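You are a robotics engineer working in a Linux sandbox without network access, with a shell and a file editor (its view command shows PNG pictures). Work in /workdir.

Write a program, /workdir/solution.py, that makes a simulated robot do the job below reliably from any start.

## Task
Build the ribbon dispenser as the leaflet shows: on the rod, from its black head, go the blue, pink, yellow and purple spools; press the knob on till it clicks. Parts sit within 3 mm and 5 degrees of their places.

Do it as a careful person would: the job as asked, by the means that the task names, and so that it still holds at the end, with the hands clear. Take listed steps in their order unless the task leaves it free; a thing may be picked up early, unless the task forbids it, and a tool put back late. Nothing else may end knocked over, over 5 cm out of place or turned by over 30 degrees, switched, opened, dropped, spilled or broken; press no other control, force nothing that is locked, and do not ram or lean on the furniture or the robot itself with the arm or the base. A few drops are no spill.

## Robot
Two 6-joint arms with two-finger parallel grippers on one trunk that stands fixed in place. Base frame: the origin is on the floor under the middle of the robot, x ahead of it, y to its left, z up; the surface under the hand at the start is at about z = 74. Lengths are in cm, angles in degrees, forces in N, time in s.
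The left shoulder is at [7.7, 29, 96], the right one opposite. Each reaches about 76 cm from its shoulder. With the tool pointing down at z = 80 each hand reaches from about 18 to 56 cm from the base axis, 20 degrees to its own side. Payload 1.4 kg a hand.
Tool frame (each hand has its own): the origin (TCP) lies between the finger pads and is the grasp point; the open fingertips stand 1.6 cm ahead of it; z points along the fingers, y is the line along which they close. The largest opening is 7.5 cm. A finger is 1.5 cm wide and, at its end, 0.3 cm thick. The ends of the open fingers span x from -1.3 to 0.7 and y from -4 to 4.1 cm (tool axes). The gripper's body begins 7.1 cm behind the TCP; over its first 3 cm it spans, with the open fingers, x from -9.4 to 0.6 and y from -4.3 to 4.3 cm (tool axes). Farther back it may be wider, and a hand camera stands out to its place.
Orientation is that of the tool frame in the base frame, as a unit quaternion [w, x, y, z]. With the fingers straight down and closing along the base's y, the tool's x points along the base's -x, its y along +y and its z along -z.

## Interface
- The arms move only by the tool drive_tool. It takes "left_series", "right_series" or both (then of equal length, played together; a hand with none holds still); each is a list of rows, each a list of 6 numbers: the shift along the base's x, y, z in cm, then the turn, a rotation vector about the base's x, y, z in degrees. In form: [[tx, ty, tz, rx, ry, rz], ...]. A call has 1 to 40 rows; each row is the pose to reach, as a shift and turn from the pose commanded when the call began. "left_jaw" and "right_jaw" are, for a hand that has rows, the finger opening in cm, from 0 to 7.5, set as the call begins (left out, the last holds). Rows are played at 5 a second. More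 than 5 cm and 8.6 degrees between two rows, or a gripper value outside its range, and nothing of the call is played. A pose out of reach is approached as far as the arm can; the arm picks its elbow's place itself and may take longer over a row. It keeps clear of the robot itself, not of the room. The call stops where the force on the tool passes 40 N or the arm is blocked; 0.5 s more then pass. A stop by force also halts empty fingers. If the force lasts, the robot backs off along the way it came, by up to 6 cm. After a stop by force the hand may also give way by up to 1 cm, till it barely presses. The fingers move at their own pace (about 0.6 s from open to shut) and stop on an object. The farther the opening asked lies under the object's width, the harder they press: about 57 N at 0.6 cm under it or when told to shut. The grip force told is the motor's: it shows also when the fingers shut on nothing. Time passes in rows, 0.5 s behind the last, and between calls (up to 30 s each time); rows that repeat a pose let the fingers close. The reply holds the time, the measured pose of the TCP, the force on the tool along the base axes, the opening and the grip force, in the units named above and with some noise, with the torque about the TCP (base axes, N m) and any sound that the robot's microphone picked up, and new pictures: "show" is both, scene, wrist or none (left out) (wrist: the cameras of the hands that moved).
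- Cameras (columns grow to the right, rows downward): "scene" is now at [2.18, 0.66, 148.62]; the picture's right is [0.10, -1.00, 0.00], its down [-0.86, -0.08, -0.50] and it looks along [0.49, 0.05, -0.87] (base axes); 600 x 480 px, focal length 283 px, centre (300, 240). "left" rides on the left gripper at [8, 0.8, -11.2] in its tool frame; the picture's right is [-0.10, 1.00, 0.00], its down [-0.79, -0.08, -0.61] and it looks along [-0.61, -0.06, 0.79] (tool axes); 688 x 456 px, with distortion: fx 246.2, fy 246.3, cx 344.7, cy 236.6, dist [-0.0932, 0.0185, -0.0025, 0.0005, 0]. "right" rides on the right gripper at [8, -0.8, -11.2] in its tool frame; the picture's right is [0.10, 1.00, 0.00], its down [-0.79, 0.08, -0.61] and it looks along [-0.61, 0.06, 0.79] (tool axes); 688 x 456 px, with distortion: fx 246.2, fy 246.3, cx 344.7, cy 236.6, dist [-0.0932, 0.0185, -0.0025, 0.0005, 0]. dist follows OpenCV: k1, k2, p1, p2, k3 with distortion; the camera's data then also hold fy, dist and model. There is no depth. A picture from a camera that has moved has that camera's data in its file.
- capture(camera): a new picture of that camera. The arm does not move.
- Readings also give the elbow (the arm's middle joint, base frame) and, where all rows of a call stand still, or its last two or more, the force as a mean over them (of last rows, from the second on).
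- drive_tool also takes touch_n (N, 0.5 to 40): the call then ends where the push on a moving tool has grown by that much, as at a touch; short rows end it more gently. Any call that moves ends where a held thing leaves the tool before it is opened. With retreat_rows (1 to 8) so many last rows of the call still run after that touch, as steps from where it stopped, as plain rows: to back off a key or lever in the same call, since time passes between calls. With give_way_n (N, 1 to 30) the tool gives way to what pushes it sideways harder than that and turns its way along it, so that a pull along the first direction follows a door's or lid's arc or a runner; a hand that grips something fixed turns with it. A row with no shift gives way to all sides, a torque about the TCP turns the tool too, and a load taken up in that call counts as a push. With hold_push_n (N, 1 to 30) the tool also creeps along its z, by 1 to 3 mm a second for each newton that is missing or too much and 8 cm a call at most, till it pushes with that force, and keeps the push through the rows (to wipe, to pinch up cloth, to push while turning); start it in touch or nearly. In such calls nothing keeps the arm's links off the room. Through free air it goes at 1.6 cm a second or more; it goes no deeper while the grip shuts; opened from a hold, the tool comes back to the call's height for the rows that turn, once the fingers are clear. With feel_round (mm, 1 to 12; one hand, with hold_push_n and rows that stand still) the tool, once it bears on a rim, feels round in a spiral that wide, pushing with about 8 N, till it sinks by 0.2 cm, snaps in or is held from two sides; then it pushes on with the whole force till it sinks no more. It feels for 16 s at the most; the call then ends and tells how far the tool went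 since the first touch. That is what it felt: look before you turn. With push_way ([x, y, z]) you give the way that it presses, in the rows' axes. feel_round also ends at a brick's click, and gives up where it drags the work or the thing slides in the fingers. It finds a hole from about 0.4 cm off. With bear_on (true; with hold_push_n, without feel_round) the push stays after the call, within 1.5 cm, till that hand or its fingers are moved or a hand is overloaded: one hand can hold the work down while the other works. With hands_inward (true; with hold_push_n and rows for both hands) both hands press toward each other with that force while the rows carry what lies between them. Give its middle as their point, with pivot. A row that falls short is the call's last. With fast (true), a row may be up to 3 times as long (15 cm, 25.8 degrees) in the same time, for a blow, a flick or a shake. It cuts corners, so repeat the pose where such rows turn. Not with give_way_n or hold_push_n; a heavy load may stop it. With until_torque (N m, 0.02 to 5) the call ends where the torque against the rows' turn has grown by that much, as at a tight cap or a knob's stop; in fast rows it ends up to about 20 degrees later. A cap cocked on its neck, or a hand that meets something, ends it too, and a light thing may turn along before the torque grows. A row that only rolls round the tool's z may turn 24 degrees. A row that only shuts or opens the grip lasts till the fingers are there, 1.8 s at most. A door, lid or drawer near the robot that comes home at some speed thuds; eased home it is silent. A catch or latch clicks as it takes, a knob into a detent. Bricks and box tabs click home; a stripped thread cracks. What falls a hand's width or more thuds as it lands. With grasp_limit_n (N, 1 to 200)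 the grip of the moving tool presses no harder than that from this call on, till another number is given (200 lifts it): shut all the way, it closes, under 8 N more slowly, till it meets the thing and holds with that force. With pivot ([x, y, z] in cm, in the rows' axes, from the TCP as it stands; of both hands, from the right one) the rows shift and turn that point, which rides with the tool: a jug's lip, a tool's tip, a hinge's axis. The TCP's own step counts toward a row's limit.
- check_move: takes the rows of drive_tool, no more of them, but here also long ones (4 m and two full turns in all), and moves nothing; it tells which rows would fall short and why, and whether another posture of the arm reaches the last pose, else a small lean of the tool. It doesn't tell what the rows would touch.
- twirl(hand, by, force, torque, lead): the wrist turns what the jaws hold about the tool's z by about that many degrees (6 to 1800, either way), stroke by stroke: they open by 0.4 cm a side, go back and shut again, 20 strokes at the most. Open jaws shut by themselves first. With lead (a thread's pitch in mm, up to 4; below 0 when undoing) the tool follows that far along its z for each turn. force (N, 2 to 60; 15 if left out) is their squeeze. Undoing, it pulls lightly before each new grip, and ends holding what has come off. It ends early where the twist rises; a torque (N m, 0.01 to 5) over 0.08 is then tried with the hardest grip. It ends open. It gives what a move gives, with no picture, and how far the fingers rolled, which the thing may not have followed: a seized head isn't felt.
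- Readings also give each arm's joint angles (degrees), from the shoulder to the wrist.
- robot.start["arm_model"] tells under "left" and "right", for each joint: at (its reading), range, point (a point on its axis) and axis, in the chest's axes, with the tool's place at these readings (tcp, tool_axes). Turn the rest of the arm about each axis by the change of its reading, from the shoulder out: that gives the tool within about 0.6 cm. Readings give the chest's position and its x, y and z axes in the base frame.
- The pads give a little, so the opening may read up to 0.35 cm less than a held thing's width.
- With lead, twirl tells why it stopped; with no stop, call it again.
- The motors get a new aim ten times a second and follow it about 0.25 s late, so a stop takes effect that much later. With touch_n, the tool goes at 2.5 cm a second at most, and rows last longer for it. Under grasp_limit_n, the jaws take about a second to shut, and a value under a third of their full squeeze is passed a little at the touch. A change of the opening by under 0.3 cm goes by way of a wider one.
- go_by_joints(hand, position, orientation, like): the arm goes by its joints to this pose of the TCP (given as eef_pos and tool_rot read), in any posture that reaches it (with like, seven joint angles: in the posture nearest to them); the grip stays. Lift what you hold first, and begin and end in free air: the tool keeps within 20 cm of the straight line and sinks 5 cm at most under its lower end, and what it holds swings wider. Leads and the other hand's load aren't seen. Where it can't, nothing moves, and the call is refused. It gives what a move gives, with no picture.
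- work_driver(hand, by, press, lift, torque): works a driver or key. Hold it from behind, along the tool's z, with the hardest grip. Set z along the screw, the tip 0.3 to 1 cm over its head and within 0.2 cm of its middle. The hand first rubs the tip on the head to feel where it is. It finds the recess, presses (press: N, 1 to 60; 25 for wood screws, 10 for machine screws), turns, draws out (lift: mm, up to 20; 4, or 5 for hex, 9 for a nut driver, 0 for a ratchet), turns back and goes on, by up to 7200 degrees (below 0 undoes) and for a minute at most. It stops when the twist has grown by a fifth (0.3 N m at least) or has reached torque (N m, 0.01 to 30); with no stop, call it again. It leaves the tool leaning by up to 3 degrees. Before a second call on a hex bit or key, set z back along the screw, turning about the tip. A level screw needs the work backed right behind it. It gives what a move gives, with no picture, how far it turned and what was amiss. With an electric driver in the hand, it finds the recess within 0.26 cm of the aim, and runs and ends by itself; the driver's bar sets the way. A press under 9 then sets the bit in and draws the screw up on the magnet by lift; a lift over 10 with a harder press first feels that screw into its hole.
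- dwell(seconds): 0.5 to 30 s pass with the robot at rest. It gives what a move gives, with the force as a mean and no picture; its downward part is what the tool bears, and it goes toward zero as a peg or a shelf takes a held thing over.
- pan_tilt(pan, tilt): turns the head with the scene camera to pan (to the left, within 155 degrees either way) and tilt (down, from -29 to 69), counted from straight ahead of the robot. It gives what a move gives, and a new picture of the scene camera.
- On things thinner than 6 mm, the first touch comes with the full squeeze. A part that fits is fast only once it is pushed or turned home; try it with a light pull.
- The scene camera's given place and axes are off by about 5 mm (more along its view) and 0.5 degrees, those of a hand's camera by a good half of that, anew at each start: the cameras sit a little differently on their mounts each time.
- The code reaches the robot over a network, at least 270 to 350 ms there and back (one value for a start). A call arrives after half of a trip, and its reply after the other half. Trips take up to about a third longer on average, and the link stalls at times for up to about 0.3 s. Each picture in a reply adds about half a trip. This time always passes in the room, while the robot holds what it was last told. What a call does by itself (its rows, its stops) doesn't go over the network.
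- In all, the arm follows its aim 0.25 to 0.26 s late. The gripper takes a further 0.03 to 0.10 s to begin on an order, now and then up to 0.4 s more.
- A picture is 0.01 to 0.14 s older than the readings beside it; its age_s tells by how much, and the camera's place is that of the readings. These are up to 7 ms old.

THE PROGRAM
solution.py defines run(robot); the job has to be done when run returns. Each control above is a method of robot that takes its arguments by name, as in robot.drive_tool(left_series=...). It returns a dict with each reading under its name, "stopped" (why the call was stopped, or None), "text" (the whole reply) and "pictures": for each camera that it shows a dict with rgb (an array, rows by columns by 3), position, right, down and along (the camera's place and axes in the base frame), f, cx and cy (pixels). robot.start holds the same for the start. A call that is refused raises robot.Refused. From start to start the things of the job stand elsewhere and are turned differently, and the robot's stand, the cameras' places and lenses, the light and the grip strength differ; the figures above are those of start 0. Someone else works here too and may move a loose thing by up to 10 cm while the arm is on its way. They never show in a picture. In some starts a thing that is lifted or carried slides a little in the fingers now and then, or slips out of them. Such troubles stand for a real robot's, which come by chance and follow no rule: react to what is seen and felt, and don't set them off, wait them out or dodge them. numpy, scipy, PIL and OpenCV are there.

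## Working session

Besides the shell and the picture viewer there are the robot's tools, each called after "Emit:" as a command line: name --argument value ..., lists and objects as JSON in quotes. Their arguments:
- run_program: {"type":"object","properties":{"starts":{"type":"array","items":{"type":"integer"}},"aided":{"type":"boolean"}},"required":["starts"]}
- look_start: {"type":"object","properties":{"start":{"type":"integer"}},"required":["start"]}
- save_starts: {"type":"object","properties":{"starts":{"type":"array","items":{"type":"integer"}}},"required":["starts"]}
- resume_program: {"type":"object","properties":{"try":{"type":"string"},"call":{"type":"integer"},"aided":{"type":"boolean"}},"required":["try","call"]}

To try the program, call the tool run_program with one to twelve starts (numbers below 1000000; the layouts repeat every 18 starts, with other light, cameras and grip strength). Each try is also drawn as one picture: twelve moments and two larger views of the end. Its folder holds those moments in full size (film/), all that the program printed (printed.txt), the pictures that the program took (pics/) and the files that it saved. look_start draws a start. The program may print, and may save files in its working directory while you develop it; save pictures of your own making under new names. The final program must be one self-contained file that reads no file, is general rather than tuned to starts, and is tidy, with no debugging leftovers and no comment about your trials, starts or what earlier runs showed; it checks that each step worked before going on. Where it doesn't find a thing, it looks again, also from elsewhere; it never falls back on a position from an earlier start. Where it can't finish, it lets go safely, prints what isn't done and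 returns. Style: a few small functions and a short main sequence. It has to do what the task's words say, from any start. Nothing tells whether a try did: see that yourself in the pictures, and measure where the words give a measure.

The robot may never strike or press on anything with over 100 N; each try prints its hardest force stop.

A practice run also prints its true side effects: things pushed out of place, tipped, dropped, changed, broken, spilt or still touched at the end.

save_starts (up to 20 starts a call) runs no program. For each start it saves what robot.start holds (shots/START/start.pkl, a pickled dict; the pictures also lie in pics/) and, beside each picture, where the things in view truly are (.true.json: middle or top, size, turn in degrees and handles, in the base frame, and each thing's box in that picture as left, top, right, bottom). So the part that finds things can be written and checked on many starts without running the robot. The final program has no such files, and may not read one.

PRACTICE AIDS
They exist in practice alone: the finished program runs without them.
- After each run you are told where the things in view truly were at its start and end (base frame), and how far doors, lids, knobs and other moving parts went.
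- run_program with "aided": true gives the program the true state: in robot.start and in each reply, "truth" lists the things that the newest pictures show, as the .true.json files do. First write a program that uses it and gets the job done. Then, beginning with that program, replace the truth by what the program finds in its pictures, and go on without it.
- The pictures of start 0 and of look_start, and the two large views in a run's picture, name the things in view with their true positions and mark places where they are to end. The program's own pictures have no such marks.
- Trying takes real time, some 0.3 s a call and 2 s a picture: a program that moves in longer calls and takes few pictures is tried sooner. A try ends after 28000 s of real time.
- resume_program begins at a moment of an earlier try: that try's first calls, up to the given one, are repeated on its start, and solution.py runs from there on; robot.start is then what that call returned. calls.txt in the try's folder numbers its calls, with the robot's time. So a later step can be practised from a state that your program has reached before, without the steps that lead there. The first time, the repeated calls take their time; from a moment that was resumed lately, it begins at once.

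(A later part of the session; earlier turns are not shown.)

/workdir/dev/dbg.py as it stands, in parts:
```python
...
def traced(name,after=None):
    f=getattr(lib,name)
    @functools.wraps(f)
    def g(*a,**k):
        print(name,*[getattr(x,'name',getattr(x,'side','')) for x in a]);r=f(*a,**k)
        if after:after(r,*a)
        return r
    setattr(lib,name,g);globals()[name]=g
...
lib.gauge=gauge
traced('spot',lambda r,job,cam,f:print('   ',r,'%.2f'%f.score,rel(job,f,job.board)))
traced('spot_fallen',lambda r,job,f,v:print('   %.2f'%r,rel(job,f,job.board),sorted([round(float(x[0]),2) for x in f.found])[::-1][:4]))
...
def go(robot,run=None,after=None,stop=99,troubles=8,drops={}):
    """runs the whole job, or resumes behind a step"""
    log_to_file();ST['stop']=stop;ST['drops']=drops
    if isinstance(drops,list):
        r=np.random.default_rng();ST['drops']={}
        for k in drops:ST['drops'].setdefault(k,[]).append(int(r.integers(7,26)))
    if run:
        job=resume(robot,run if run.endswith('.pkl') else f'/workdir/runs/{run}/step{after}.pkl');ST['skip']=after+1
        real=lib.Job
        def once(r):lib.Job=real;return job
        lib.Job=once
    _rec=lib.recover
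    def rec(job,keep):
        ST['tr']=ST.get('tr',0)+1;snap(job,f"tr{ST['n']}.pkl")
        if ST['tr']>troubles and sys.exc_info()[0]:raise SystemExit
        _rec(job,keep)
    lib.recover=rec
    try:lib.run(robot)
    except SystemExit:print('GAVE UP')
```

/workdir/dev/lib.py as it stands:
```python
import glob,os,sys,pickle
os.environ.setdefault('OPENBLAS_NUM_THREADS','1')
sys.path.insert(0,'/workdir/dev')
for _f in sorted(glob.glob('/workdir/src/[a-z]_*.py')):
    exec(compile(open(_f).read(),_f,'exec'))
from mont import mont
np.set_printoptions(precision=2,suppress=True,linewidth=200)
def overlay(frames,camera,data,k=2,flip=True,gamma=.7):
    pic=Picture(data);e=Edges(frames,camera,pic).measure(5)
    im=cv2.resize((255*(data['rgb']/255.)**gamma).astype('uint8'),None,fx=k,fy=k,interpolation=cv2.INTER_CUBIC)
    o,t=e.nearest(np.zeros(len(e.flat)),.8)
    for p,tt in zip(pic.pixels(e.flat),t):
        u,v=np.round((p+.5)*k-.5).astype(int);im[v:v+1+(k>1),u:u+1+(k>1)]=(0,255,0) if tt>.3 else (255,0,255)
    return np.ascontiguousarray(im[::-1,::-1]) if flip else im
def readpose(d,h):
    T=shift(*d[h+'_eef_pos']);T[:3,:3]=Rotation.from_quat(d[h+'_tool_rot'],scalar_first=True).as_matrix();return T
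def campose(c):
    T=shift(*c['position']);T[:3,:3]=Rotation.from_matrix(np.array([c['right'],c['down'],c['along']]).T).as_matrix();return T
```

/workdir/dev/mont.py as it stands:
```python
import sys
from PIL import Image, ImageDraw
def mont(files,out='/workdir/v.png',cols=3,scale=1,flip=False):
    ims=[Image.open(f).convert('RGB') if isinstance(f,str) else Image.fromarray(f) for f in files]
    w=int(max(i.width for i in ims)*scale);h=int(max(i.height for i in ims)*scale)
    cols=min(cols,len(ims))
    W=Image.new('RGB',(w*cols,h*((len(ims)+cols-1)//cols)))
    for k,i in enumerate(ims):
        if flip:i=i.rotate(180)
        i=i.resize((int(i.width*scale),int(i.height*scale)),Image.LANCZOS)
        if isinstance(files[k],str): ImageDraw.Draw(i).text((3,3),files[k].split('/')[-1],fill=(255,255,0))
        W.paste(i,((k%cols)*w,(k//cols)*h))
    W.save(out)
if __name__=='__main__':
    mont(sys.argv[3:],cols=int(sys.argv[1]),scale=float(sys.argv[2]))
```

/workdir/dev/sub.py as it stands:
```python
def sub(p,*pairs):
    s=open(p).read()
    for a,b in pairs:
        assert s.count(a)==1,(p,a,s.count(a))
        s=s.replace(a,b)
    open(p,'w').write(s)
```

```bash
cd /workdir; cat src/g_find.py src/b_shapes.py
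```

```text
# ---------------------------------------------------------------- finding things

def plan_view(job, camera, plane, size, cell):
    """The camera's last picture as laid on a plane: the tint and the place of each cell."""
    ticks = [np.arange(-half, half + cell / 2, cell) for half in size]
    places = apply(plane, np.stack([*np.meshgrid(*ticks, indexing="ij"), np.zeros(list(map(len, ticks)))], -1))
    seen = apply(inv(camera.pose), places)
    flat, picture = seen[..., :2] / np.maximum(seen[..., 2:], 0.1), job.pictures[camera]
    tints = np.log(picture.sample(np.clip(flat, -3, 3)) + 2) @ TINT
    return np.where(picture.inside(flat)[..., None], tints, np.nan), places


def tint_of(paint):
    return np.log(PAINT[paint]) @ TINT


def likeness(tints, wanted):
    """How much the tints look like the wanted ones, from 0 to 1; shade and glare count less than hue."""
    off, depth = tints - wanted, norm(wanted[..., 1:], axis=-1)
    paler = (off[..., 1:] * unit(wanted[..., 1:])).sum(-1) ** 2
    other_hue = (off[..., 1:] ** 2).sum(-1) - paler
    return np.nan_to_num(np.exp(-0.5 * ((off[..., 0] / 0.3) ** 2 + paler / (0.08 + 0.4 * depth) ** 2
                                        + other_hue / (0.08 + 0.2 * depth) ** 2)))


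def find_board(job):
    """Looks for a wooden oblong of the board's size with the table round it."""
    for pan, tilt in ((0, 58), (25, 55), (-25, 55), (0, 42)):
        job.overview(pan, tilt)
        guesses = []
        for yaw in range(-45, 46, 3):
            tints, places = plan_view(job, job.camera, shift(45, 0, TABLE + BOARD_THICK) @ turn(z=yaw), (45, 80), 0.5)
            warmth = np.nan_to_num(np.clip(tints[..., 1], -0.25, 0.15)).astype(np.float32)
            inner, outer = (cv2.blur(warmth, (137 + rim, 43 + rim)) for rim in (0, 12))
            score = inner - outer
            guesses.append((score.max(), shift(*places.reshape(-1, 3)[score.argmax()]) @ turn(z=yaw)))
        job.scene.put(job.board, job.floor, max(guesses, key=lambda g: g[0])[1], ((1.5, 1.5, 0), (0, 0, 3)))
        job.scene.fit(job.camera, job.pictures[job.camera], [job.board, job.camera])
        if job.board.match > 0.4:
            return
        job.lose(job.board)
    raise Trouble("the board was not found")


def base_guesses(job, camera):
    """Places on the board with two dark slots, as far apart as the base's, and places round its last one."""
    slots = np.zeros((2, 27, 81), np.float32)
    for slot, column in zip(slots, (9, 71)):
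        slot[:, column - 8:column + 9], slot[:, column - 2:column + 3] = 1 / 12, -1 / 5
    guesses = []
    for yaw in range(-88, 90, 4):
        tints, places = plan_view(job, camera, job.board.pose @ shift(z=BASE_TOP) @ turn(z=yaw), (32, 32), 0.2)
        light = np.nan_to_num(tints[..., 0], nan=3).astype(np.float32)
        score = np.minimum(*(cv2.filter2D(light, -1, slot) for slot in slots))
        score *= cv2.blur(likeness(tints, tint_of("beech")), (85, 43)) ** 2
        guesses.append((score.max(), pose_of(places.reshape(-1, 3)[score.argmax()] - BASE_TOP * Z,
                                             (job.board.pose @ turn(z=yaw))[:3, :3].T)))
    return ([max(guesses[first:first + 5], key=lambda g: g[0])[1] for first in range(0, len(guesses), 5)]
            + [job.base.pose @ shift(x, y) for x, y in itertools.product(np.arange(-3, 4, 1.5), repeat=2)])


def rested(job, part, pose):
    """The pose raised or lowered till the part rests on what is under it."""
    points = apply(pose, part.skin)
    above = points.mean(0) + 1000 * Z
    far = cast([job.around, job.board, job.base], above, points - above)[0]
    return shift(z=((far - 1) * (points[:, 2] - above[2])).max(initial=-5)) @ pose


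def stands_round(part, rest):
    """Whether the part, lying like this, looks the same from all sides."""
    return len(part.twins) > 4 and abs(rest[2, 2]) > 0.9


def likelihood(job, places):
    """Parts are less likely behind and beside the board, where other things lie."""
    x, y, _ = apply(inv(job.board.pose), places).T
    return np.where((-19 < x) & (x < 11) & (np.abs(y) < 37), 1, 0.4)


class Search:
    """A search for one part among the colours, on and round the board, that the other things do not explain."""
    SIZE, CELL = np.array([22, 46]), 0.25

    def __init__(self, job, camera, part):
        self.job, self.part, self.eye, self.camera, self.picture = job, part, camera.place, camera, job.pictures[camera]
        self.arms = [(frame, frame.local) for frame in job.scene.frames if not frame.rides_on(job.floor)]
        self.plane = job.board.pose @ shift(1, 0, 1)
        tints, places = plan_view(job, camera, self.plane, self.SIZE, self.CELL)
        self.rays = (places - self.eye).reshape(-1, 3)
        self.depth, expected = cast([f for f in job.scene.frames if f is not part], self.eye, self.rays)
        off = (tints.reshape(-1, 3) - expected)[norm(expected - tint_of("board"), axis=1) < 0.05]
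        self.tints = tints.reshape(-1, 3) - np.nanmedian(np.vstack([off, np.zeros(3)]), 0)
        self.explained = likeness(self.tints, np.where(np.isnan(expected), tint_of("table"), expected))
        paints = {part.shape[0].paint} | ({"white"} if part in job.spools else set())
        own, rival = (np.max([likeness(self.tints, tint_of(paint)) for paint in group], 0)
                      for group in (paints, PAINT.keys() - paints - {"pit", "slot", "steel"}))
        mask = (own > np.maximum(rival, self.explained + 0.05)) & (self.depth > 0.8)
        for colour in set(COLOURS) - paints:
            self.explained = np.maximum(self.explained, likeness(self.tints, tint_of(colour)))
        other = np.maximum(self.explained, rival * np.isnan(expected[:, 0])) ** 2 + 0.01
        main, *trim = (likeness(self.tints, tint_of(s.paint)) ** 2 for s in part.shape if s.paint in PAINT)
        self.evidence = np.log(0.2 + np.max([2 * main / (main + other), *(t / (t + other) for t in trim)], 0))
        self.evidence = np.where(np.isnan(tints[..., 0]), 0, self.evidence.reshape(places.shape[:2]))
        mask = cv2.morphologyEx(mask.reshape(places.shape[:2]).astype(np.uint8), cv2.MORPH_OPEN, np.ones((3, 3)))
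        count, labels = cv2.connectedComponents(cv2.morphologyEx(mask, cv2.MORPH_CLOSE, np.ones((5, 5))))
        cells = np.prod(np.sort(np.ptp(part.shape[0].skin, axis=0))[1:]) * 18
        self.patches = sorted((np.flatnonzero(labels == k) for k in range(1, count)),
                              key=lambda patch: abs(np.log(len(patch) / cells)))[:5]

    def guesses(self):
        """The odds, pose and patch of each way the part may lie: in its place or holder, or where its colour shows."""
        job, part = self.job, self.part
        yield 1, job.base.pose @ part.home, []
        if part in job.uprights:
            yield 2, job.board.pose @ shift(HOLDER_X, HOLDER_YS[job.uprights.index(part)], 0.2), []
        if part is job.rod:
            yield 2, job.board.pose @ shift(*ROD_REST) @ turn(90), []
        middle = part.shape[0].skin.mean(0)
        for patch, rest in itertools.product(self.patches, part.rests):
            ray = np.r_[cv2.minAreaRect(self.rays[patch, :2].astype(np.float32))[0], self.rays[0, 2]]
            odds = (1 if rest is part.rests[0] else 0.7) * likelihood(job, self.eye + ray)
            for move in [shift(x, y) for x in (-1, 0, 1) for y in (-1, 0, 1)] if stands_round(part, rest) else spins(10):
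                pose = rested(job, part, shift(*self.eye + ray) @ move @ rest @ shift(*-middle))
                along = (apply(pose, middle)[2] - self.eye[2]) / ray[2] - 1
                yield odds, shift(*ray[:2] * along) @ pose, patch

    def fill(self, odds, pose, patch):
        """The odds, times the share of the patch and of the part's outline in which the colours suit the pose."""
        self.job.scene.put(self.part, self.job.board, pose, RESTING, shift(*apply(pose, self.part.skin.mean(0))))
        near = np.flatnonzero(norm(np.cross(unit(self.rays), pose[:3, 3] - self.eye), axis=1)
                              < norm(self.part.skin, axis=1).max())
        depth, expected = cast([self.part], self.eye, self.rays[near])
        own, covered = likeness(self.tints[near], expected), depth < self.depth[near]
        shares = (own / (own + self.explained[near] + 0.02))[covered]
        return odds * shares.sum() / (len(np.union1d(near[covered], patch)) + 20)

    def support(self, clouds):
        """For each cloud of points that fill the part, how much the colours behind it speak for it."""
        eye = apply(inv(self.plane), self.eye)
        rays = apply(inv(self.plane), clouds) - eye
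        far = np.maximum(rays[..., 2] / -eye[2], 0.1)
        spots = eye[:2] + rays[..., :2] / far[..., None]
        cells = tuple(np.moveaxis((np.clip(spots, -self.SIZE, self.SIZE) + self.SIZE) / self.CELL + 0.5, -1, 0).astype(int))
        seen = (far < self.depth.reshape(self.evidence.shape)[cells]) & (np.abs(spots) < self.SIZE).all(-1)
        spots = (spots - spots.mean(1, keepdims=True)) * far[..., None]
        area = np.sqrt(np.linalg.det(spots.transpose(0, 2, 1) @ spots))
        return np.where(seen, self.evidence[cells], -0.1).mean(1) * np.sqrt(area)

    def revisit(self):
        """Puts the hands' models where they were for this picture."""
        for frame, local in self.arms:
            frame.local = local
        return self.camera, self.picture


def spot(job, camera, part, needed=0.12):
    """Looks for the part in the camera's last picture, and tells whether it is there."""
    scene, picture, before, found = job.scene, job.pictures[camera], (part.parent, part.pose), []
    if part is job.base:
        for pose in base_guesses(job, camera):
            scene.put(part, job.board, pose, RESTING)
            found.append((scene.seek(part, camera, picture) - 0.25, part.pose))
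    else:
        search = Search(job, camera, part)
        for odds, pose, patch in sorted(search.guesses(), key=lambda guess: -search.fill(*guess))[:8]:
            search.fill(odds, pose, patch)
            match = scene.seek(part, camera, picture)
            found.append((search.fill(odds, part.pose, patch) * (match - 0.15), part.pose))
    score, pose = max(found, key=lambda f: f[0], default=(0, None))
    part.score = score  # DEV
    parent, pose = (job.board, pose) if score > needed else before
    part.right_way_round = 0
    scene.put(part, parent, pose, RESTING, shift(*apply(pose, part.skin.mean(0))))
    return score > needed


def tumbled(job, part, views):
    """Poses of any kind that suit the colours in all views, bred from random ones behind each patch."""
    random, middle, bred = job.scene.random, part.skin.mean(0), []
    points = random.uniform(part.skin.min(0), part.skin.max(0), (600, 3))
    points = points[np.min([solid.distance(points) for solid in part.shape], 0) < 0][:90] - middle
    for eye, rays in ((view.eye, view.rays[random.choice(patch, 200)]) for view in views[-3:] for patch in view.patches):
        places = eye + rays * (1 + (9 * random.random((200, 1)) ** 2 - 1) / rays[:, 2:])
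        turns, scores = Rotation.random(200, random).as_matrix(), np.full(200, -np.inf)
        for size in np.geomspace(1.5, 0.08, 100):
            shifts, twists = random.normal(size=(2, len(places), 3)) * size * random.random((len(places), 1))
            new = places + shifts, Rotation.from_rotvec(twists * 0.4).as_matrix() @ turns
            score = sum(view.support(points @ new[1].transpose(0, 2, 1) + new[0][:, None]) for view in views)
            score -= np.abs(score) * (1 - likelihood(job, new[0]))
            better = score > scores
            places[better], turns[better], scores[better] = new[0][better], new[1][better], score[better]
            keep = np.argsort(-scores)[:max(10, int(0.94 * len(scores)))]
            places, turns, scores = places[keep], turns[keep], scores[keep]
        bred += [(score, pose_of(place, axes.T) @ shift(*-middle)) for score, place, axes in zip(scores, places, turns)]
    poses = []
    for _, pose in sorted(bred, key=lambda each: -each[0]):
        apart = np.array([cdist(apply(pose, part.skin), apply(other, part.skin)).min(1).max() for other in poses])
        if len(poses) < 7 and all(apart > 0.7) and sum(apart < 5) < 4:
            poses.append(pose)
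    return poses


def outline(job, part, views, reach):
    """The part's edges in all views taken together, and their slopes."""
    edges = [Edges(job.scene.frames, *view.revisit(), part).measure(reach) for view in views]
    edges = [each for each in edges if len(each.weight)] or edges
    slopes = np.vstack([each.slopes(part) for each in edges])
    for name in ("offsets", "quality", "weight"):
        setattr(edges[0], name, np.concatenate([getattr(each, name) for each in edges]))
    return edges[0], slopes


def spot_fallen(job, part, views):
    """Looks for a part that may lie in any way, in several views at once, and tells how well it suits them."""
    scene, found, middle = job.scene, [], shift(*part.shape[0].skin.mean(0))
    for pose in [part.pose] * (not job.is_lost(part)) + tumbled(job, part, views):
        for doubt in (0.5, 0.3, 0.12):
            scene.put(part, job.board, pose, (doubt, 18 * doubt), pose @ middle)
            edges, slopes = outline(job, part, views, int(4 + 40 * doubt))
            pose = pose @ step(edges.search(slopes, scene.root(part), scene.random, 30))
        filled = max(view.fill(1, pose, []) for view in views)
        edges = outline(job, part, views, 4)[0]
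        match = edges.weight @ edges.nearest(0 * edges.weight, 1.3)[1] / (edges.weight.sum() + 15)
        found.append((match * np.sqrt(filled), pose))
    score, pose = max(found, key=lambda f: f[0], default=(0, NOWHERE))
    part.found = found  # DEV
    scene.put(part, job.board if score else job.floor, pose, (0.15, 2.5), pose @ middle)
    part.right_way_round = 3 * pose[2, 2]
    for view in views:
        job.tell_ends(part, *view.revisit())
    return score


def find(job, thing):
    """Looks for a lost thing with the scene camera, and then from several sides with the hands' cameras."""
    job.overview()
    job.scene.fit(job.camera, job.pictures[job.camera], [job.camera])
    views = [Search(job, job.camera, thing)]
    if not spot(job, job.camera, thing) and thing is not job.base:
        spot_fallen(job, thing, views)
    stations = [(None, 30), (None, 30), (None, 70), (-20, 10), (20, 10), (-3, 50), (3, 50), (None, -20)]
    for count, (y, yaw) in enumerate(stations):
        points = apply(thing.pose, thing.skin)
        place = np.r_[points[:, :2].mean(0), points[:, 2].max()]
        if y or job.is_lost(thing):
            place = apply(job.board.pose, (-2, y or (-1) ** count * 10, 1))
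        arm = job.left if place[1] > job.board.place[1] else job.right
        arm = job.other(arm) if count == 1 else arm
        try:
            job.other(arm).park()
            watch(job, arm, [place + Z], -yaw * arm.sign, 55, 25)
            job.look(arm)
        except Trouble:
            continue
        if thing is job.base:
            score = spot(job, arm.camera, thing)
        else:
            views.append(Search(job, arm.camera, thing))
            score = spot_fallen(job, thing, views) * (len(views) > 2)
        if score > 0.47 - 0.03 * count:
            job.scene.fit(arm.camera, job.pictures[arm.camera])
            return True
    job.lose(thing)
    return False


def survey(job):
    """Finds the board and all that lies on it, and lets each hand see how its readings are off."""
    find_board(job)
    for thing in [job.base, *job.parts]:
        spot(job, job.camera, thing)
    job.scene.fit(job.camera, job.pictures[job.camera])
    for arm in job.arms:
        for y, yaw in ((8, 50), (18, 0)):
            watch(job, arm, [apply(job.board.pose, (0, y * arm.sign, 0))], -yaw * arm.sign, 50, 29)
            job.look(arm)
        for thing in [job.base, *job.parts]:
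            if job.is_lost(thing) or (thing.shown > 40 and (thing.place - job.board.place)[1] * arm.sign > 0):
                spot(job, arm.camera, thing)
        job.scene.fit(arm.camera, job.pictures[arm.camera])
        arm.park()
# ---------------------------------------------------------------- the kit and the hands

COLOURS = ("blue", "pink", "yellow", "purple")
PAINT = {"board": (165, 147, 120), "beech": (155, 129, 99), "walnut": (105, 75, 58), "slot": (95, 75, 52),
         "pit": (35, 28, 26), "white": (215, 212, 212), "steel": (150, 150, 150), "black": (42, 42, 44),
         "red": (162, 60, 58), "blue": (85, 110, 172), "pink": (197, 118, 143), "yellow": (195, 170, 76),
         "purple": (120, 84, 150), "table": (117, 145, 138)}
TABLE, BOARD_THICK = 74.0, 0.6
HOLDER_X, HOLDER_YS, ROD_REST = 3.5, (16.5, 22.5), (-5.8, 29.5, 2.0)
BASE_TOP, SLOT_Y, SLOT_FLOOR = 2.2, 6.1, 0.8
UPRIGHT_TOP, PEG_TOP, HOLE_Z = 8.9, 10.4, 4.4
AXIS_Z, CRADLE_Z, SPOOL_WIDE, SPOOL_YS = SLOT_FLOOR + HOLE_Z, 5.12, 2.6, (4.2, 1.4, -1.4, -4.2)
HEAD_Y, HEAD, ROD_STEP, ROD_END, KNOB_Y, HANDLE_Z = 6.7, 1.8, 13.4, 14.5, -7.6, 10.3


def board_shape():
    """The origin is in the middle of the top; the ledge is at the far side."""
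    solids = [box(10.5, 34, (-BOARD_THICK, 0), "board", 0.8), box((9.7, 10.5), 34, (0, 2.4), "beech", 0.8)]
    solids += [box((HOLDER_X - 4, HOLDER_X + 4), (y - 1.55, y + 1.55), (0, 1.35), "beech", 0.5) for y in HOLDER_YS]
    return solids + [box((-7.7, -4.3), (y - 0.5, y + 0.5), (0, 1.7), "unseen") for y in (19, 28)]


def base_shape():
    solids = [box(4.2, 8.5, (0.15, BASE_TOP), "beech", 0.4)]
    for side in (1, -1):
        solids.append(box((side * 1.5, side * 2.3), 5.4, (BASE_TOP, 3.0), "beech", 0.4))
        solids.append(box(2.56, (side * SLOT_Y - 0.55, side * SLOT_Y + 0.55), (BASE_TOP - 0.1, BASE_TOP + 0.005),
                          "slot", 0.25))
    return solids


def upright_shape():
    return [box(2.5, 0.5, (0, UPRIGHT_TOP), "walnut"), Drum(0.4, UPRIGHT_TOP, PEG_TOP - 0.4, "beech"),
            Ball(0.4, Z * (PEG_TOP - 0.4), "beech"), Drum(0.47, -0.505, 0.505, "bore", Y, Z * HOLE_Z)]


def spool_shape(colour):
    return [Drum(2.38, -1.28, 1.28, colour), Drum(2.6, 1.28, 1.3, colour), Drum(2.6, -1.3, -1.28, colour),
            Drum(1.62, -1.305, 1.305, "white"), Drum(0.64, -1.31, 1.31, "pit")]


def rod_shape():
    """The origin is under the head; z runs to the tip."""
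    return [Drum(1.19, -HEAD, 0, "black"), Drum(0.4, 0, ROD_STEP, "steel"),
            Drum(0.28, ROD_STEP, ROD_END - 0.28, "steel"), Ball(0.28, Z * (ROD_END - 0.28), "steel")]


def knob_shape():
    """The hole opens toward -z."""
    return [Drum(1.2, -0.9, 0.9, "red"), Drum(0.3, -0.905, 0, "pit")]


def handle_shape():
    return [box(1.0, 7.4, 0.6, "walnut")] + [Drum(0.48, -0.605, 0.605, "bore", Z, Y * y) for y in (SLOT_Y, -SLOT_Y)]


def finger_shape(side):
    """The origin is on the pad."""
    tip = [(0.6, 0, 1.6), (-0.6, 0, 1.7), (0.6, 0.14, 1.6), (-0.6, 0.14, 1.7)]
    waist = [(0.63, 0, -1.0), (-2.63, 0, -1.0), (0.63, 0.62, -1.0), (-2.63, 0.62, -1.0)]
    knuckle = [(0.7, 0, -4.7), (-5.5, 0, -4.7), (0.7, 2.04, -4.7), (-5.5, 2.04, -4.7)]
    brace = [(-5.7, 0, -3.2), (-5.7, 1.2, -3.2), (-5.7, 0, -6.6), (-5.7, 2.4, -6.6), (-5.7, 2.4, -4.7)]
    heel = [(-9.9, y, z) for y in (0, 0.8) for z in (-4.7, -6.6)]
    pieces = [(tip + waist, "black", 0.3), (waist + knuckle, "black", 0.3), (tip[1::2] + brace, "air", 0.6),
              (brace + heel, "air", 0.8)]
    return ([Hull(np.array(corners) * (1, side, 1), *look) for corners, *look in pieces]
            + [box((-6.4, 0.8), (0, side * 2.4), (-6.6, -4.6), "unseen", 0.8)])


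def palm_shape(camera):
    """The gripper's body and motor, and the camera on its stalk."""
    cube = np.array(list(itertools.product((-1, 1), repeat=3)))
    stalk = np.vstack([apply(camera, -0.8 * Z) + 0.5 * cube, (-2, 0, -13) + 0.5 * cube])
    return [box((-9.4, 0.7), 4.7, (-9.6, -6.6), "unseen", 1.0), Drum(3.0, -20, -9.6, "unseen", Z, -4.4 * X),
            box((-2.4, 0.7), 4.7, (-6.6, -6.0), "unseen", 1.0),
            Hull(apply(camera, 1.3 * (cube - 0.6 * Z)), "air", 1.3), Hull(stalk, "air", 1.0)]


def surroundings_shape():
    """The table, and the room behind and beside the board that is left to other things."""
    behind = [(x, y, z) for x, z in ((12, 0), (20, 28), (40, 0), (40, 28)) for y in (-60, 60)]
    return [box(40, 70, (-5, -BOARD_THICK), "unseen", 20), Hull(behind, "air", 20),
            box(25, (-70, -38), (-1, 4.5), "air", 20)]
```

```bash
cd /workdir; cat src/c_tracker.py; cat dev/go dev/s2 dev/sm dev/q dev/lg
```

```text
# ---------------------------------------------------------------- seeing

class Frame:
    """A rigid thing whose pose is kept relative to its parent's."""

    def __init__(self, name, parent, local, shape, index):
        self.name, self.parent, self.local, self.shape = name, parent, local, shape
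        self.index = np.arange(6 * index, 6 * index + 6)
        self.shown, self.match = 0, 0.0  # how much edge the last picture should show, and the share found
        self.home, self.twins, self.rests, self.grips, self.odd_grips, self.pinched = None, [], [], [], [], 0.0
        self.right_way_round = 0.0  # how much speaks against its two ends being mixed up
        self.skin = np.vstack([solid.skin for solid in shape] or [np.zeros((0, 3))])

    @property
    def pose(self):
        return self.local if self.parent is None else self.parent.pose @ self.local

    @property
    def place(self):
        return self.pose[:3, 3]

    def rides_on(self, other):
        return self is other or (self.parent is not None and self.parent.rides_on(other))


class Picture:
    def __init__(self, data):
        self.rgb = cv2.GaussianBlur(data["rgb"].astype(np.float32), (0, 0), 0.6)
        self.focal = np.array([data["f"], data.get("fy", data["f"])])
        self.centre = np.array([data["cx"], data["cy"]])
        self.lens = np.array(data.get("dist", np.zeros(5)), float)

    def pixels(self, flat):
        """From the ideal image plane at distance 1 to pixels."""
        k1, k2, p1, p2, k3 = self.lens
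        x, y = flat[..., 0], flat[..., 1]
        r = x * x + y * y
        gain = 1 + r * (k1 + r * (k2 + r * k3))
        bent = np.stack([x * gain + 2 * p1 * x * y + p2 * (r + 2 * x * x),
                         y * gain + 2 * p2 * x * y + p1 * (r + 2 * y * y)], -1)
        return bent * self.focal + self.centre

    def inside(self, flat):
        pixels = self.pixels(np.clip(flat, -3, 3))
        return ((pixels > 4) & (pixels < np.array(self.rgb.shape[1::-1]) - 5)).all(-1)

    def sample(self, flat):
        return cv2.remap(self.rgb, self.pixels(flat).astype(np.float32), None, cv2.INTER_LINEAR,
                         borderMode=cv2.BORDER_REPLICATE)


TINT = np.array([[0.2, 1, 0], [0.2, -1, 1], [0.2, 0, -1]])  # from log RGB to brightness and two hues


def cast(frames, eye, rays):
    """For each ray, how far it gets and the tint that it should meet (nan if unknown)."""
    depth, tint = np.full(len(rays), np.inf), np.full((len(rays), 3), np.nan)
    for frame in frames:
        pose = frame.pose
        own_eye, own_rays = apply(inv(pose), eye), rays @ pose[:3, :3]
        ways = unit(own_rays)
        for solid in (solid for solid in frame.shape if solid.paint != "air"):
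            low, high = solid.skin.min(0), solid.skin.max(0)
            middle = (low + high) / 2 - own_eye
            near = np.flatnonzero(middle @ middle - (ways @ middle) ** 2 < (norm(high - low) / 2 + 0.1) ** 2)
            far, normals = solid.hit(own_eye, own_rays[near])
            first = far < depth[near]
            light = 0.5 * (np.maximum(normals[first] @ pose[2, :3], -0.3) - 1)
            depth[near[first]] = far[first]
            tint[near[first]] = (np.log(PAINT.get(solid.paint, [np.nan] * 3)) + light[:, None]) @ TINT
    return depth, tint


class Edges:
    """The model's edges that a camera should see, each with the likeliest edges near it in the picture."""

    def __init__(self, frames, camera, picture, only=None):
        self.frames, self.camera, self.picture, self.focal = frames, camera, picture, picture.focal[0]
        pose = camera.pose
        self.eye, self.axes = pose[:3, 3], pose[:3, :3]
        rows = np.vstack([np.zeros((0, 8)), *self.outlines(only)])
        seen = (rows[:, :3] - self.eye) @ self.axes
        keep = (seen[:, 2] > 1) & picture.inside(seen[:, :2] / np.maximum(seen[:, 2:], 1))
        rows, seen = rows[keep], seen[keep]
        flat, ways = seen[:, :2] / seen[:, 2:], rows[:, 3:6] @ self.axes
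        along = ways[:, :2] - flat * ways[:, 2:]
        across = unit(along)[:, ::-1] * (1, -1)
        rays = np.vstack([np.c_[flat + across * off / self.focal, np.ones(len(flat))] for off in (0, 1.5, -1.5)])
        depth, tint = cast(frames, self.eye, rays @ self.axes.T)
        depth, tint = depth.reshape(3, -1), tint.reshape(3, -1, 3)
        keep = (depth[0] > seen[:, 2] - 0.06) & (depth.min(0) > seen[:, 2] - 1.0)
        keep &= ~(norm(tint[1] - tint[2], axis=1) < 0.12)
        self.points, self.owner, self.solid = rows[keep, :3], rows[keep, 6].astype(int), rows[keep, 7].astype(int)
        self.ways = rows[keep, 3:6]
        self.flat, self.across, self.depth = flat[keep], across[keep], seen[keep, 2]
        self.weight = np.minimum(norm(along[keep], axis=1) * 0.1 * self.focal / self.depth, 1)
        self.expected = np.nan_to_num(tint[1] - tint[2])[keep]
        self.offsets, self.quality = np.zeros((2, len(self.flat), 1))
        self.lit = np.ones(len(self.flat))  # an edge in deep shadow need not show

    def outlines(self, only):
        """Rows of point, direction and owner; with only, of the frames that it moves against the camera."""
        for number, frame in enumerate(self.frames):
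            if only and frame.rides_on(only) == self.camera.rides_on(only):
                continue
            if frame.name == "finger" and (frame.pinched or frame.parent is not self.camera.parent):
                continue
            pose = frame.pose
            for k, solid in enumerate(frame.shape):
                if solid.paint not in ("unseen", "air"):
                    points, ways = solid.edges(apply(inv(pose), self.eye))
                    yield np.c_[apply(pose, points), ways @ pose[:3, :3].T, np.tile((number, k), (len(points), 1))]

    def measure(self, reach):
        """Finds the offsets in pixels of the best colour steps across each edge, and how well they suit it."""
        if not len(self.flat):
            return self
        picture, expected = self.picture, self.expected
        offsets = np.arange(-reach - 2, reach + 3)
        line = self.flat[:, None] + self.across[:, None] * offsets[:, None] / self.focal
        along = (self.across[:, ::-1] * (1, -1))[:, None] / self.focal
        colours = np.mean([picture.sample(line + along * off) for off in (-1.3, 0, 1.3)], 0)
        rise, level = colours[:, 2:] - colours[:, :-2], colours[:, 2:-2] + 12
        size = norm(rise, axis=2)
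        self.lit = np.clip(colours[:, reach:reach + 5].max((1, 2)) / 30 - 1.3, 0, 1)
        before, here, after = size[:, :-2], size[:, 1:-1], size[:, 2:]
        change = (rise[:, 1:-1] / level) @ TINT
        agree = np.where(norm(expected, axis=1)[:, None] > 0.12, (unit(change) * unit(expected)[:, None]).sum(2), 0.5)
        strength = norm(change, axis=2) / (0.04 + 0.08 * norm(expected, axis=1))[:, None]
        quality = (here >= before) * (here > after) * np.clip(agree * 1.5, 0, 1) * (1 - np.exp(-strength ** 2))
        quality *= 1 - np.exp(-(here / 7) ** 2)
        exact = offsets[2:-2] + 0.5 * (after - before) / np.maximum(2 * here - before - after, 1e-6)
        best = np.argsort(-quality, axis=1)[:, :2 + reach // 5]
        self.offsets, self.quality = np.take_along_axis(exact, best, 1), np.take_along_axis(quality, best, 1)
        return self

    def slopes(self, frame):
        """How many pixels each edge moves for a shift or turn of the frame in its own axes."""
        sign = np.array([f.rides_on(frame) - self.camera.rides_on(frame) for f in self.frames])[self.owner]
        pull = np.c_[self.across, -(self.across * self.flat).sum(1)] @ self.axes.T
        pull *= (sign * self.focal / self.depth)[:, None]
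        pose = frame.pose
        return np.c_[pull @ pose[:3, :3], np.radians(np.cross(self.points - pose[:3, 3], pull) @ pose[:3, :3])]

    def nearest(self, moves, width):
        """The offset that each edge takes as its own once it has moved, and the trust in it."""
        trust = self.quality * np.exp(-0.5 * np.minimum(((self.offsets - moves[:, None]) / width) ** 2, 50))
        rows, best = np.arange(len(moves)), trust.argmax(1)
        return np.clip(self.offsets[rows, best], -99, 99), trust[rows, best]

    def search(self, slopes, root, random, count):
        """The step of one frame that lays most edges on the picture's; root is that of the step's covariance."""
        slopes = slopes @ root
        rows = random.permutation(np.flatnonzero(slopes.any(1)))[:300]
        if len(rows) < 8:
            return np.zeros(6)
        slopes, offsets = slopes[rows], self.offsets[rows].astype(np.float32)
        quality = (self.quality[rows] * self.weight[rows, None]).astype(np.float32)
        tries = random.normal(size=(count, 6)) * np.linspace(0, 1.5, count)[:, None]
        for width in np.geomspace(max(1.0, 0.4 * norm(slopes, axis=1).mean()), 0.9, 7):
            miss = offsets - (tries @ slopes.T).astype(np.float32)[..., None]
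            trust = quality * np.exp(-0.5 * np.minimum((miss / np.float32(width)) ** 2, 50))
            score = trust.max(2).sum(1) - 0.5 * (tries ** 2).sum(1)
            trust /= (0.3 + trust.sum(2, keepdims=True)) * width ** 2 * 4
            stiffness = (slopes.T * trust.sum(2)[:, None]) @ slopes + np.eye(6)
            tries += np.linalg.solve(stiffness, ((trust * miss).sum(2) @ slopes - tries)[..., None])[..., 0]
        return root @ tries[score.argmax()]


class Scene:
    """All frames with the joint uncertainty of their poses: a Kalman filter fed by edges in pictures."""

    def __init__(self):
        self.frames, self.spread, self.random = [], np.zeros((0, 0)), np.random.default_rng(0)

    def add(self, name, parent, local, shape=(), doubt=(0, 0)):
        frame = Frame(name, parent, local, shape, len(self.frames))
        self.frames.append(frame)
        self.spread = np.pad(self.spread, (0, 6))
        self.loosen(frame, doubt)
        return frame

    def loosen(self, frame, doubt, axes=None):
        """Adds doubt (cm and degrees, one value or three of each) along the frame's axes or those of a pose."""
        root = np.diag(np.r_[np.ones(3) * doubt[0], np.ones(3) * doubt[1]])
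        if axes is not None:
            own = inv(frame.pose) @ axes
            lever = np.radians(np.cross(own[:3, 3], own[:3, :3].T).T)
            root = np.block([[own[:3, :3], lever], [np.zeros((3, 3)), own[:3, :3]]]) @ root
        self.spread[np.ix_(frame.index, frame.index)] += root @ root.T

    def put(self, frame, parent, pose, doubt, axes=None):
        """Forgets what was known of the frame's pose and begins anew."""
        frame.parent, frame.local = parent, inv(parent.pose) @ pose
        self.spread[frame.index] = self.spread[:, frame.index] = 0
        self.loosen(frame, doubt, axes)

    def root(self, frame):
        return np.linalg.cholesky(self.spread[np.ix_(frame.index, frame.index)] + 1e-10 * np.eye(6))

    def nudge(self, origins, steps):
        for frame, origin in zip(self.frames, origins):
            frame.local = origin @ step(steps[frame.index])

    def seek(self, frame, camera, picture, tries=1):
        """Shifts the frame alone onto the picture, and tells what share of the edges that it moves is there."""
        origin, root, found = frame.local, self.root(frame), []
        for attempt in range(tries):
            frame.local = origin @ step(root @ self.random.normal(size=6) * np.sqrt(attempt) * 0.5)
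            for share in np.array([1, 0.35, 0.12]) * (1 + 0.1 * attempt):
                edges = Edges(self.frames, camera, picture, frame)
                slopes = edges.slopes(frame)
                reach = int(min(4 + 2.5 * share * norm(slopes @ root, axis=1).max(initial=0), 70))
                change = edges.measure(reach).search(slopes, root * share, self.random, 10 + reach)
                frame.local = frame.local @ step(change)
                if reach < 16:
                    break
            found.append((edges.weight @ edges.nearest(slopes @ change, 1.0)[1] / (edges.weight.sum() + 1), frame.local))
            if found[-1][0] > 0.45 or (attempt == 0 and edges.weight.sum() < 15):
                break
        best = max(found, key=lambda f: f[0])
        match, frame.local = best if best[0] > found[0][0] + 0.1 else found[0]
        return match

    def fit(self, camera, picture, unsure=(), tries=1):
        """Lays the model on the picture: first each unsure frame by a wide search, then all together."""
        origins, steps = [f.local for f in self.frames], np.zeros(len(self.spread))
        for frame in unsure:
            origin = frame.local
            self.seek(frame, camera, picture, tries)
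            steps[frame.index] = change = between(np.eye(4), inv(origin) @ frame.local)
            self.spread[np.ix_(frame.index, frame.index)] += 0.2 * np.outer(change, change)
        for widths in ((2.5, 2.0, 1.5, 1.2, 1.0), (1.2, 1.0, 0.8, 0.7, 0.7)):
            edges, start = Edges(self.frames, camera, picture).measure(5), steps
            slopes = np.hstack([edges.slopes(frame) for frame in self.frames])
            for width in widths:
                offsets, trust = edges.nearest(slopes @ (steps - start), width)
                weighted = slopes.T * trust * edges.weight / (1.5 * width) ** 2
                spread = np.linalg.solve(np.eye(len(steps)) + self.spread @ (weighted @ slopes), self.spread)
                steps = spread @ (weighted @ (offsets + slopes @ start))
            self.nudge(origins, steps)
        self.spread = (spread + spread.T) / 2
        for number, frame in enumerate(self.frames):
            weight = edges.weight * (edges.owner == number)
            frame.shown = weight @ np.maximum(edges.lit, trust)
            frame.match = weight @ trust / (frame.shown + 1e-9)
#!/bin/bash
printf 'import sys; sys.path.insert(0,"/workdir/dev")\nimport dbg\ndef run(robot):\n    dbg.go(robot,%s)\n' "$1" > /workdir/solution.py
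#!/bin/bash
# short summary: troubles, follow-ups that moved something, last step and gauge
for r in "$@"; do echo "== $r"; /workdir/dev/sm $r | grep -vE "^==|\[0 0 0 0 0 0\]|heard: snap" | awk '/STEP/{split($0,a," ");s=s" "a[2]":"a[6];l=$0;next} /GAUGE/{g++;G=$0;next} /reach/{if(r++>2)next} {print} END{print s;print l;print g" x "G}'; done
#!/bin/bash
for r in "$@"; do echo "== $r"; /workdir/dev/lg $r | grep -nE "^[a-zA-Z_ ]+:|STEP|GAUGE|heard|FOLLOW|stop|reach|GAVE|built${X:+|$X}" | sed -E 's/False(-?[0-9])/R\1/g; s/tTrue/L/g; s/ base-?\.0//' | cut -c1-${W:-130}; done
#!/bin/bash
# q RUN from to: log without moves
/workdir/dev/lg "$@" | grep -vE " (drive|grip) [0-9]+ t|stops so far[^,]*, [^,]*$|^watch|^recover|out of reach, app" | cut -c1-${W:-135}
#!/bin/bash
# lg RUN [from] [to]: compact log
f=/workdir/runs/$1/log.txt
sed -n "${2:-1},${3:-\$}p" $f | sed -E 's/\[ +/[/g; s/ +\]/]/g; s/([^0-9])0\.([0-9])/\1.\2/g; s/-0\.([] ])/0\1/g; s/([0-9])\.([] ])/\1\2/g' | tr -s ' '
```

```bash
cd /workdir; python - <<'E'
import sys; sys.path.insert(0,'dev')
from sub import sub
sub('dev/dbg.py',("traced('spot',lambda r,job,cam,f:","traced('spot',lambda r,job,cam,f,*_:"),
("    except SystemExit:print('GAVE UP')","    except SystemExit:print('GAVE UP')\n    except Exception:\n        import traceback;print('GAVE UP CRASH',traceback.format_exc());builtins.print('CRASH')"))
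E
X='DROP|regrip' dev/sm 037_start27 037_start32 037_start29 | grep -v reach | cut -c1-110
```

```text
== 037_start27
53:STEP 0 survey True call 13 t87 cpu37 | 
62:DROP upright 14 of 27
64:set_upright: the upright slipped out of the fingers
84: FOLLOW upright 172 .26 .48 [-.89 .53 1.62 1.03 9.55 1.61]
109:set_upright: the fingers missed the upright
152:set_upright: the fingers missed the upright
== 037_start32
54:STEP 0 survey True call 12 t81 cpu39 | 
63:DROP upright 7 of 26
65:set_upright: the upright slipped out of the fingers
110:set_upright: the left arm was stopped
204:set_upright: the upright is not where it should be
209: [120] drive_tool ["stopped in row 10 (left hand): the force on the tool changed by as much as was asked; 
220: FOLLOW base 294 .10 .68 [.78 -.18 0 -.01 -.01 9.19]
== 037_start29
56:STEP 0 survey True call 12 t79 cpu38 | 
65:DROP upright 7 of 26
67:set_upright: the upright slipped out of the fingers
80: FOLLOW upright 96 .24 .63 [-.39 -.07 .56 3.15 6 -7.66]
146:STEP 1 set_upright True call 71 t248 cpu58 peg-6.10 |
156:DROP upright 19 of 24
161: FOLLOW upright 33 .05 .05 [0 0 0 0 0 0]
187: [103] drive_tool ['stopped in row 3 (left hand): the force on the tool passed its limit at 43 N (the read
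189:set_upright: the left arm was stopped
218: [126] drive_tool ['stopped in row 6 (left hand): the force on the tool passed its limit at 40 N (the read
220:set_upright: the left arm was stopped
253: [152] drive_tool ['stopped in row 2 (left hand): the force on the tool passed its limit at 44 N (the read
255:set_upright: the left arm was stopped
260: [155] drive_tool ["stopped in row 5 (left hand): the force on the tool changed by as much as was asked; t
272:set_upright: the left camera does not show what it should
```

```bash
cd /workdir; dev/lg 037_start29 150 192 | cut -c1-150; ls runs/037_start29 | tr '\n' ' ' | cut -c1-1200
```

```text
 [73] l drive 30 t264 lag [-.12 0 .17 .24 -.21 .27] w2.60 [0 0 1]
 ends upright .0 -> 19.8 
 [74] look l [-.05 -.2 .18 -.32 -.04 -.34] boar 238/.75 base 311/.76 upri 96/.37
 [75] l drive 17 t269 lag [.07 0 .03 -.1 -.27 -.14] w2.60 [0 0 0]
 [76] look l [.02 .01 -.02 .05 -.01 .2] boar 208/.76 base 290/.80 upri 85/.51
 [77] l grip 2 t271 lag [-.11 .01 -.11 .08 .13 -.04] w.91 [1 0 0]
DROP upright 19 of 24
 [80] l drive 6 t280 lag [-.18 .04 -.08 .04 .29 -.26] w.86 [2 -1 1]
 [81] look l [-.01 .04 -.07 -.21 .16 -.07] boar 324/.77 base 219/.77 upri 71/.49
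watch right 
 [83] r drive 44 t293 lag [.01 -.06 .01 -.23 -.02 .11] w.65 [-1 0 0]
 FOLLOW upright 33 .05 .05 [0 0 0 0 0 0]
 [84] look r [-.06 -.08 -.1 -.4 -.01 .03] boar 139/.74 base 246/.71 base 246/.71 upri 33/.05
 [85] l drive 15 t298 lag [-.33 -.01 .69 .05 .3 0] w.86 [-2 1 12]
 [86] look l [.01 .03 .22 .1 -.24 -.02] boar 296/.78 base 273/.78 upri 55/.52
 [87] look r [-.04 0 0 -.04 .03 .01] boar 144/.75 base 245/.72 left 0/.00 upri 38/.55
 miss uprigh [0 .11 -.83 -.15 -.57 -.29]
 [88] l drive 10 t303 lag [.06 .01 .79 -.08 -.25 .26] w.86 [-1 1 14]
 [89] look l [-.22 .02 .02 .06 -.17 -.04] boar 297/.78 base 282/.76 upri 57/.52
 [90] look r [-.02 .01 0 0 -.02 0] boar 144/.75 base 245/.72 left 0/.00 upri 40/.52
 miss uprigh [-.07 .03 -.79 .1 .22 -.41]
 [91] l drive 10 t307 lag [.08 0 .8 .03 -.34 .31] w.86 [-1 0 14]
 [92] look l [-.1 0 -.02 0 .04 -.07] boar 298/.79 base 288/.76 upri 57/.49
 [93] look r [-.01 .01 0 0 -.01 0] boar 143/.75 base 246/.72 left 0/.00 upri 43/.49
 miss uprigh [-.09 .02 -.79 .02 .12 -.32]
 [94] l drive 10 t312 lag [.03 -.12 .76 .02 -.37 .1] w.86 [-3 2 13]
 [95] look l [.02 .13 .02 -.13 0 .16] boar 298/.78 base 288/.76 upri 59/.55
 [96] look r [-.01 0 0 0 0 .01] boar 143/.75 base 244/.72 left 0/.00 upri 39/.55
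 miss uprigh [-.08 .01 -.78 .11 -.04 -.32]
 [97] l drive 13 t317 lag [.43 -.16 1.41 -.22 -1.63 .52] w.86 [-4 -1 23]
 [98] look l [-.03 -.2 .14 .09 -.39 -.1] boar 300/.79 base 287/.75 upri 55/.59
 [99] look r [-.02 0 0 .01 .02 .01] boar 145/.77 base 244/.72 left 0/.00 upri 31/.60
 miss uprigh [-.65 .42 -1.53 .3 2 -.55]
 [100] l drive 13 t322 lag [.1 -.14 .7 -.24 -.6 .24] w.86 [-8 0 35]
 [101] look l [.31 -.13 .82 -.45 -1.11 -.04] boar 302/.79 base 282/.76 upri 57/.51
 [102] look r [-.04 -.01 .01 .01 0 .02] boar 145/.76 base 246/.72 left 0/.00 upri 35/.58
 miss uprigh [-.63 .38 -1.53 .87 1.96 -.33]
 [103] drive_tool ['stopped in row 3 (left hand): the force on the tool passed its limit at 43 N (the readings are from after the stop); the commanded
 [103] l drive 11 t326 lag [.73 -.41 2.49 -1.09 -2.78 .37] w.86 [-1 0 15]
set_upright: the left arm was stopped
recover 
 [104] l drive 7 t329 lag [.89 -.13 .59 -.21 -2.12 -.24] w.86 [-1 0 23]
 [105] r grip 2 t330 lag [.04 -.08 -.01 -.18 -.12 .09] w1.64 [0 0 1]
calls.txt film film.png l0004.pkl l0006.pkl l0009.pkl l0011.pkl l0014.pkl l0016.pkl l0028.pkl l0031.pkl l0033.pkl l0035.pkl l0038.pkl l0040.pkl l0042.pkl l0043.pkl l0045.pkl l0046.pkl l0048.pkl l0049.pkl l0051.pkl l0052.pkl l0054.pkl l0055.pkl l0057.pkl l0058.pkl l0066.pkl l0068.pkl l0071.pkl l0074.pkl l0076.pkl l0081.pkl l0084.pkl l0086.pkl l0087.pkl l0089.pkl l0090.pkl l0092.pkl l0093.pkl l0095.pkl l0096.pkl l0098.pkl l0099.pkl l0101.pkl l0102.pkl l0110.pkl l0113.pkl l0115.pkl l0116.pkl l0118.pkl l0119.pkl l0121.pkl l0122.pkl l0124.pkl l0125.pkl l0133.pkl l0136.pkl l0138.pkl l0139.pkl l0141.pkl l0142.pkl l0144.pkl l0145.pkl l0147.pkl l0148.pkl l0150.pkl l0151.pkl l0164.pkl l0172.pkl log.txt o0004_left.jpg o0006_left.jpg o0009_right.jpg o0011_right.jpg o0014_left.jpg o0016_left.jpg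 o0028_left.jpg o0031_left.jpg o0033_left.jpg o0035_left.jpg o0038_left.jpg o0040_right.jpg o0042_left.jpg o0043_right.jpg o0045_left.jpg o0046_right.jpg o0048_left.jpg o0049_right.jpg o0051_left.jpg o0052_right.jpg o0054_left.jpg o0055_right.jpg o0057_left.jpg o0058_right.jpg o0066_right.jpg o0068_right.jpg o0071_right.jpg o0074_left.jpg o0076_left.jpg o0081_left.jpg o0084_right.jpg o0086_left.jpg o0087
```

```bash
cd /workdir; R=runs/037_start29; python dev/mont.py 2 1 $R/o0081_left.jpg $R/o0084_right.jpg $R/o0086_left.jpg $R/o0087_right.jpg
```

```text
(no output)
```

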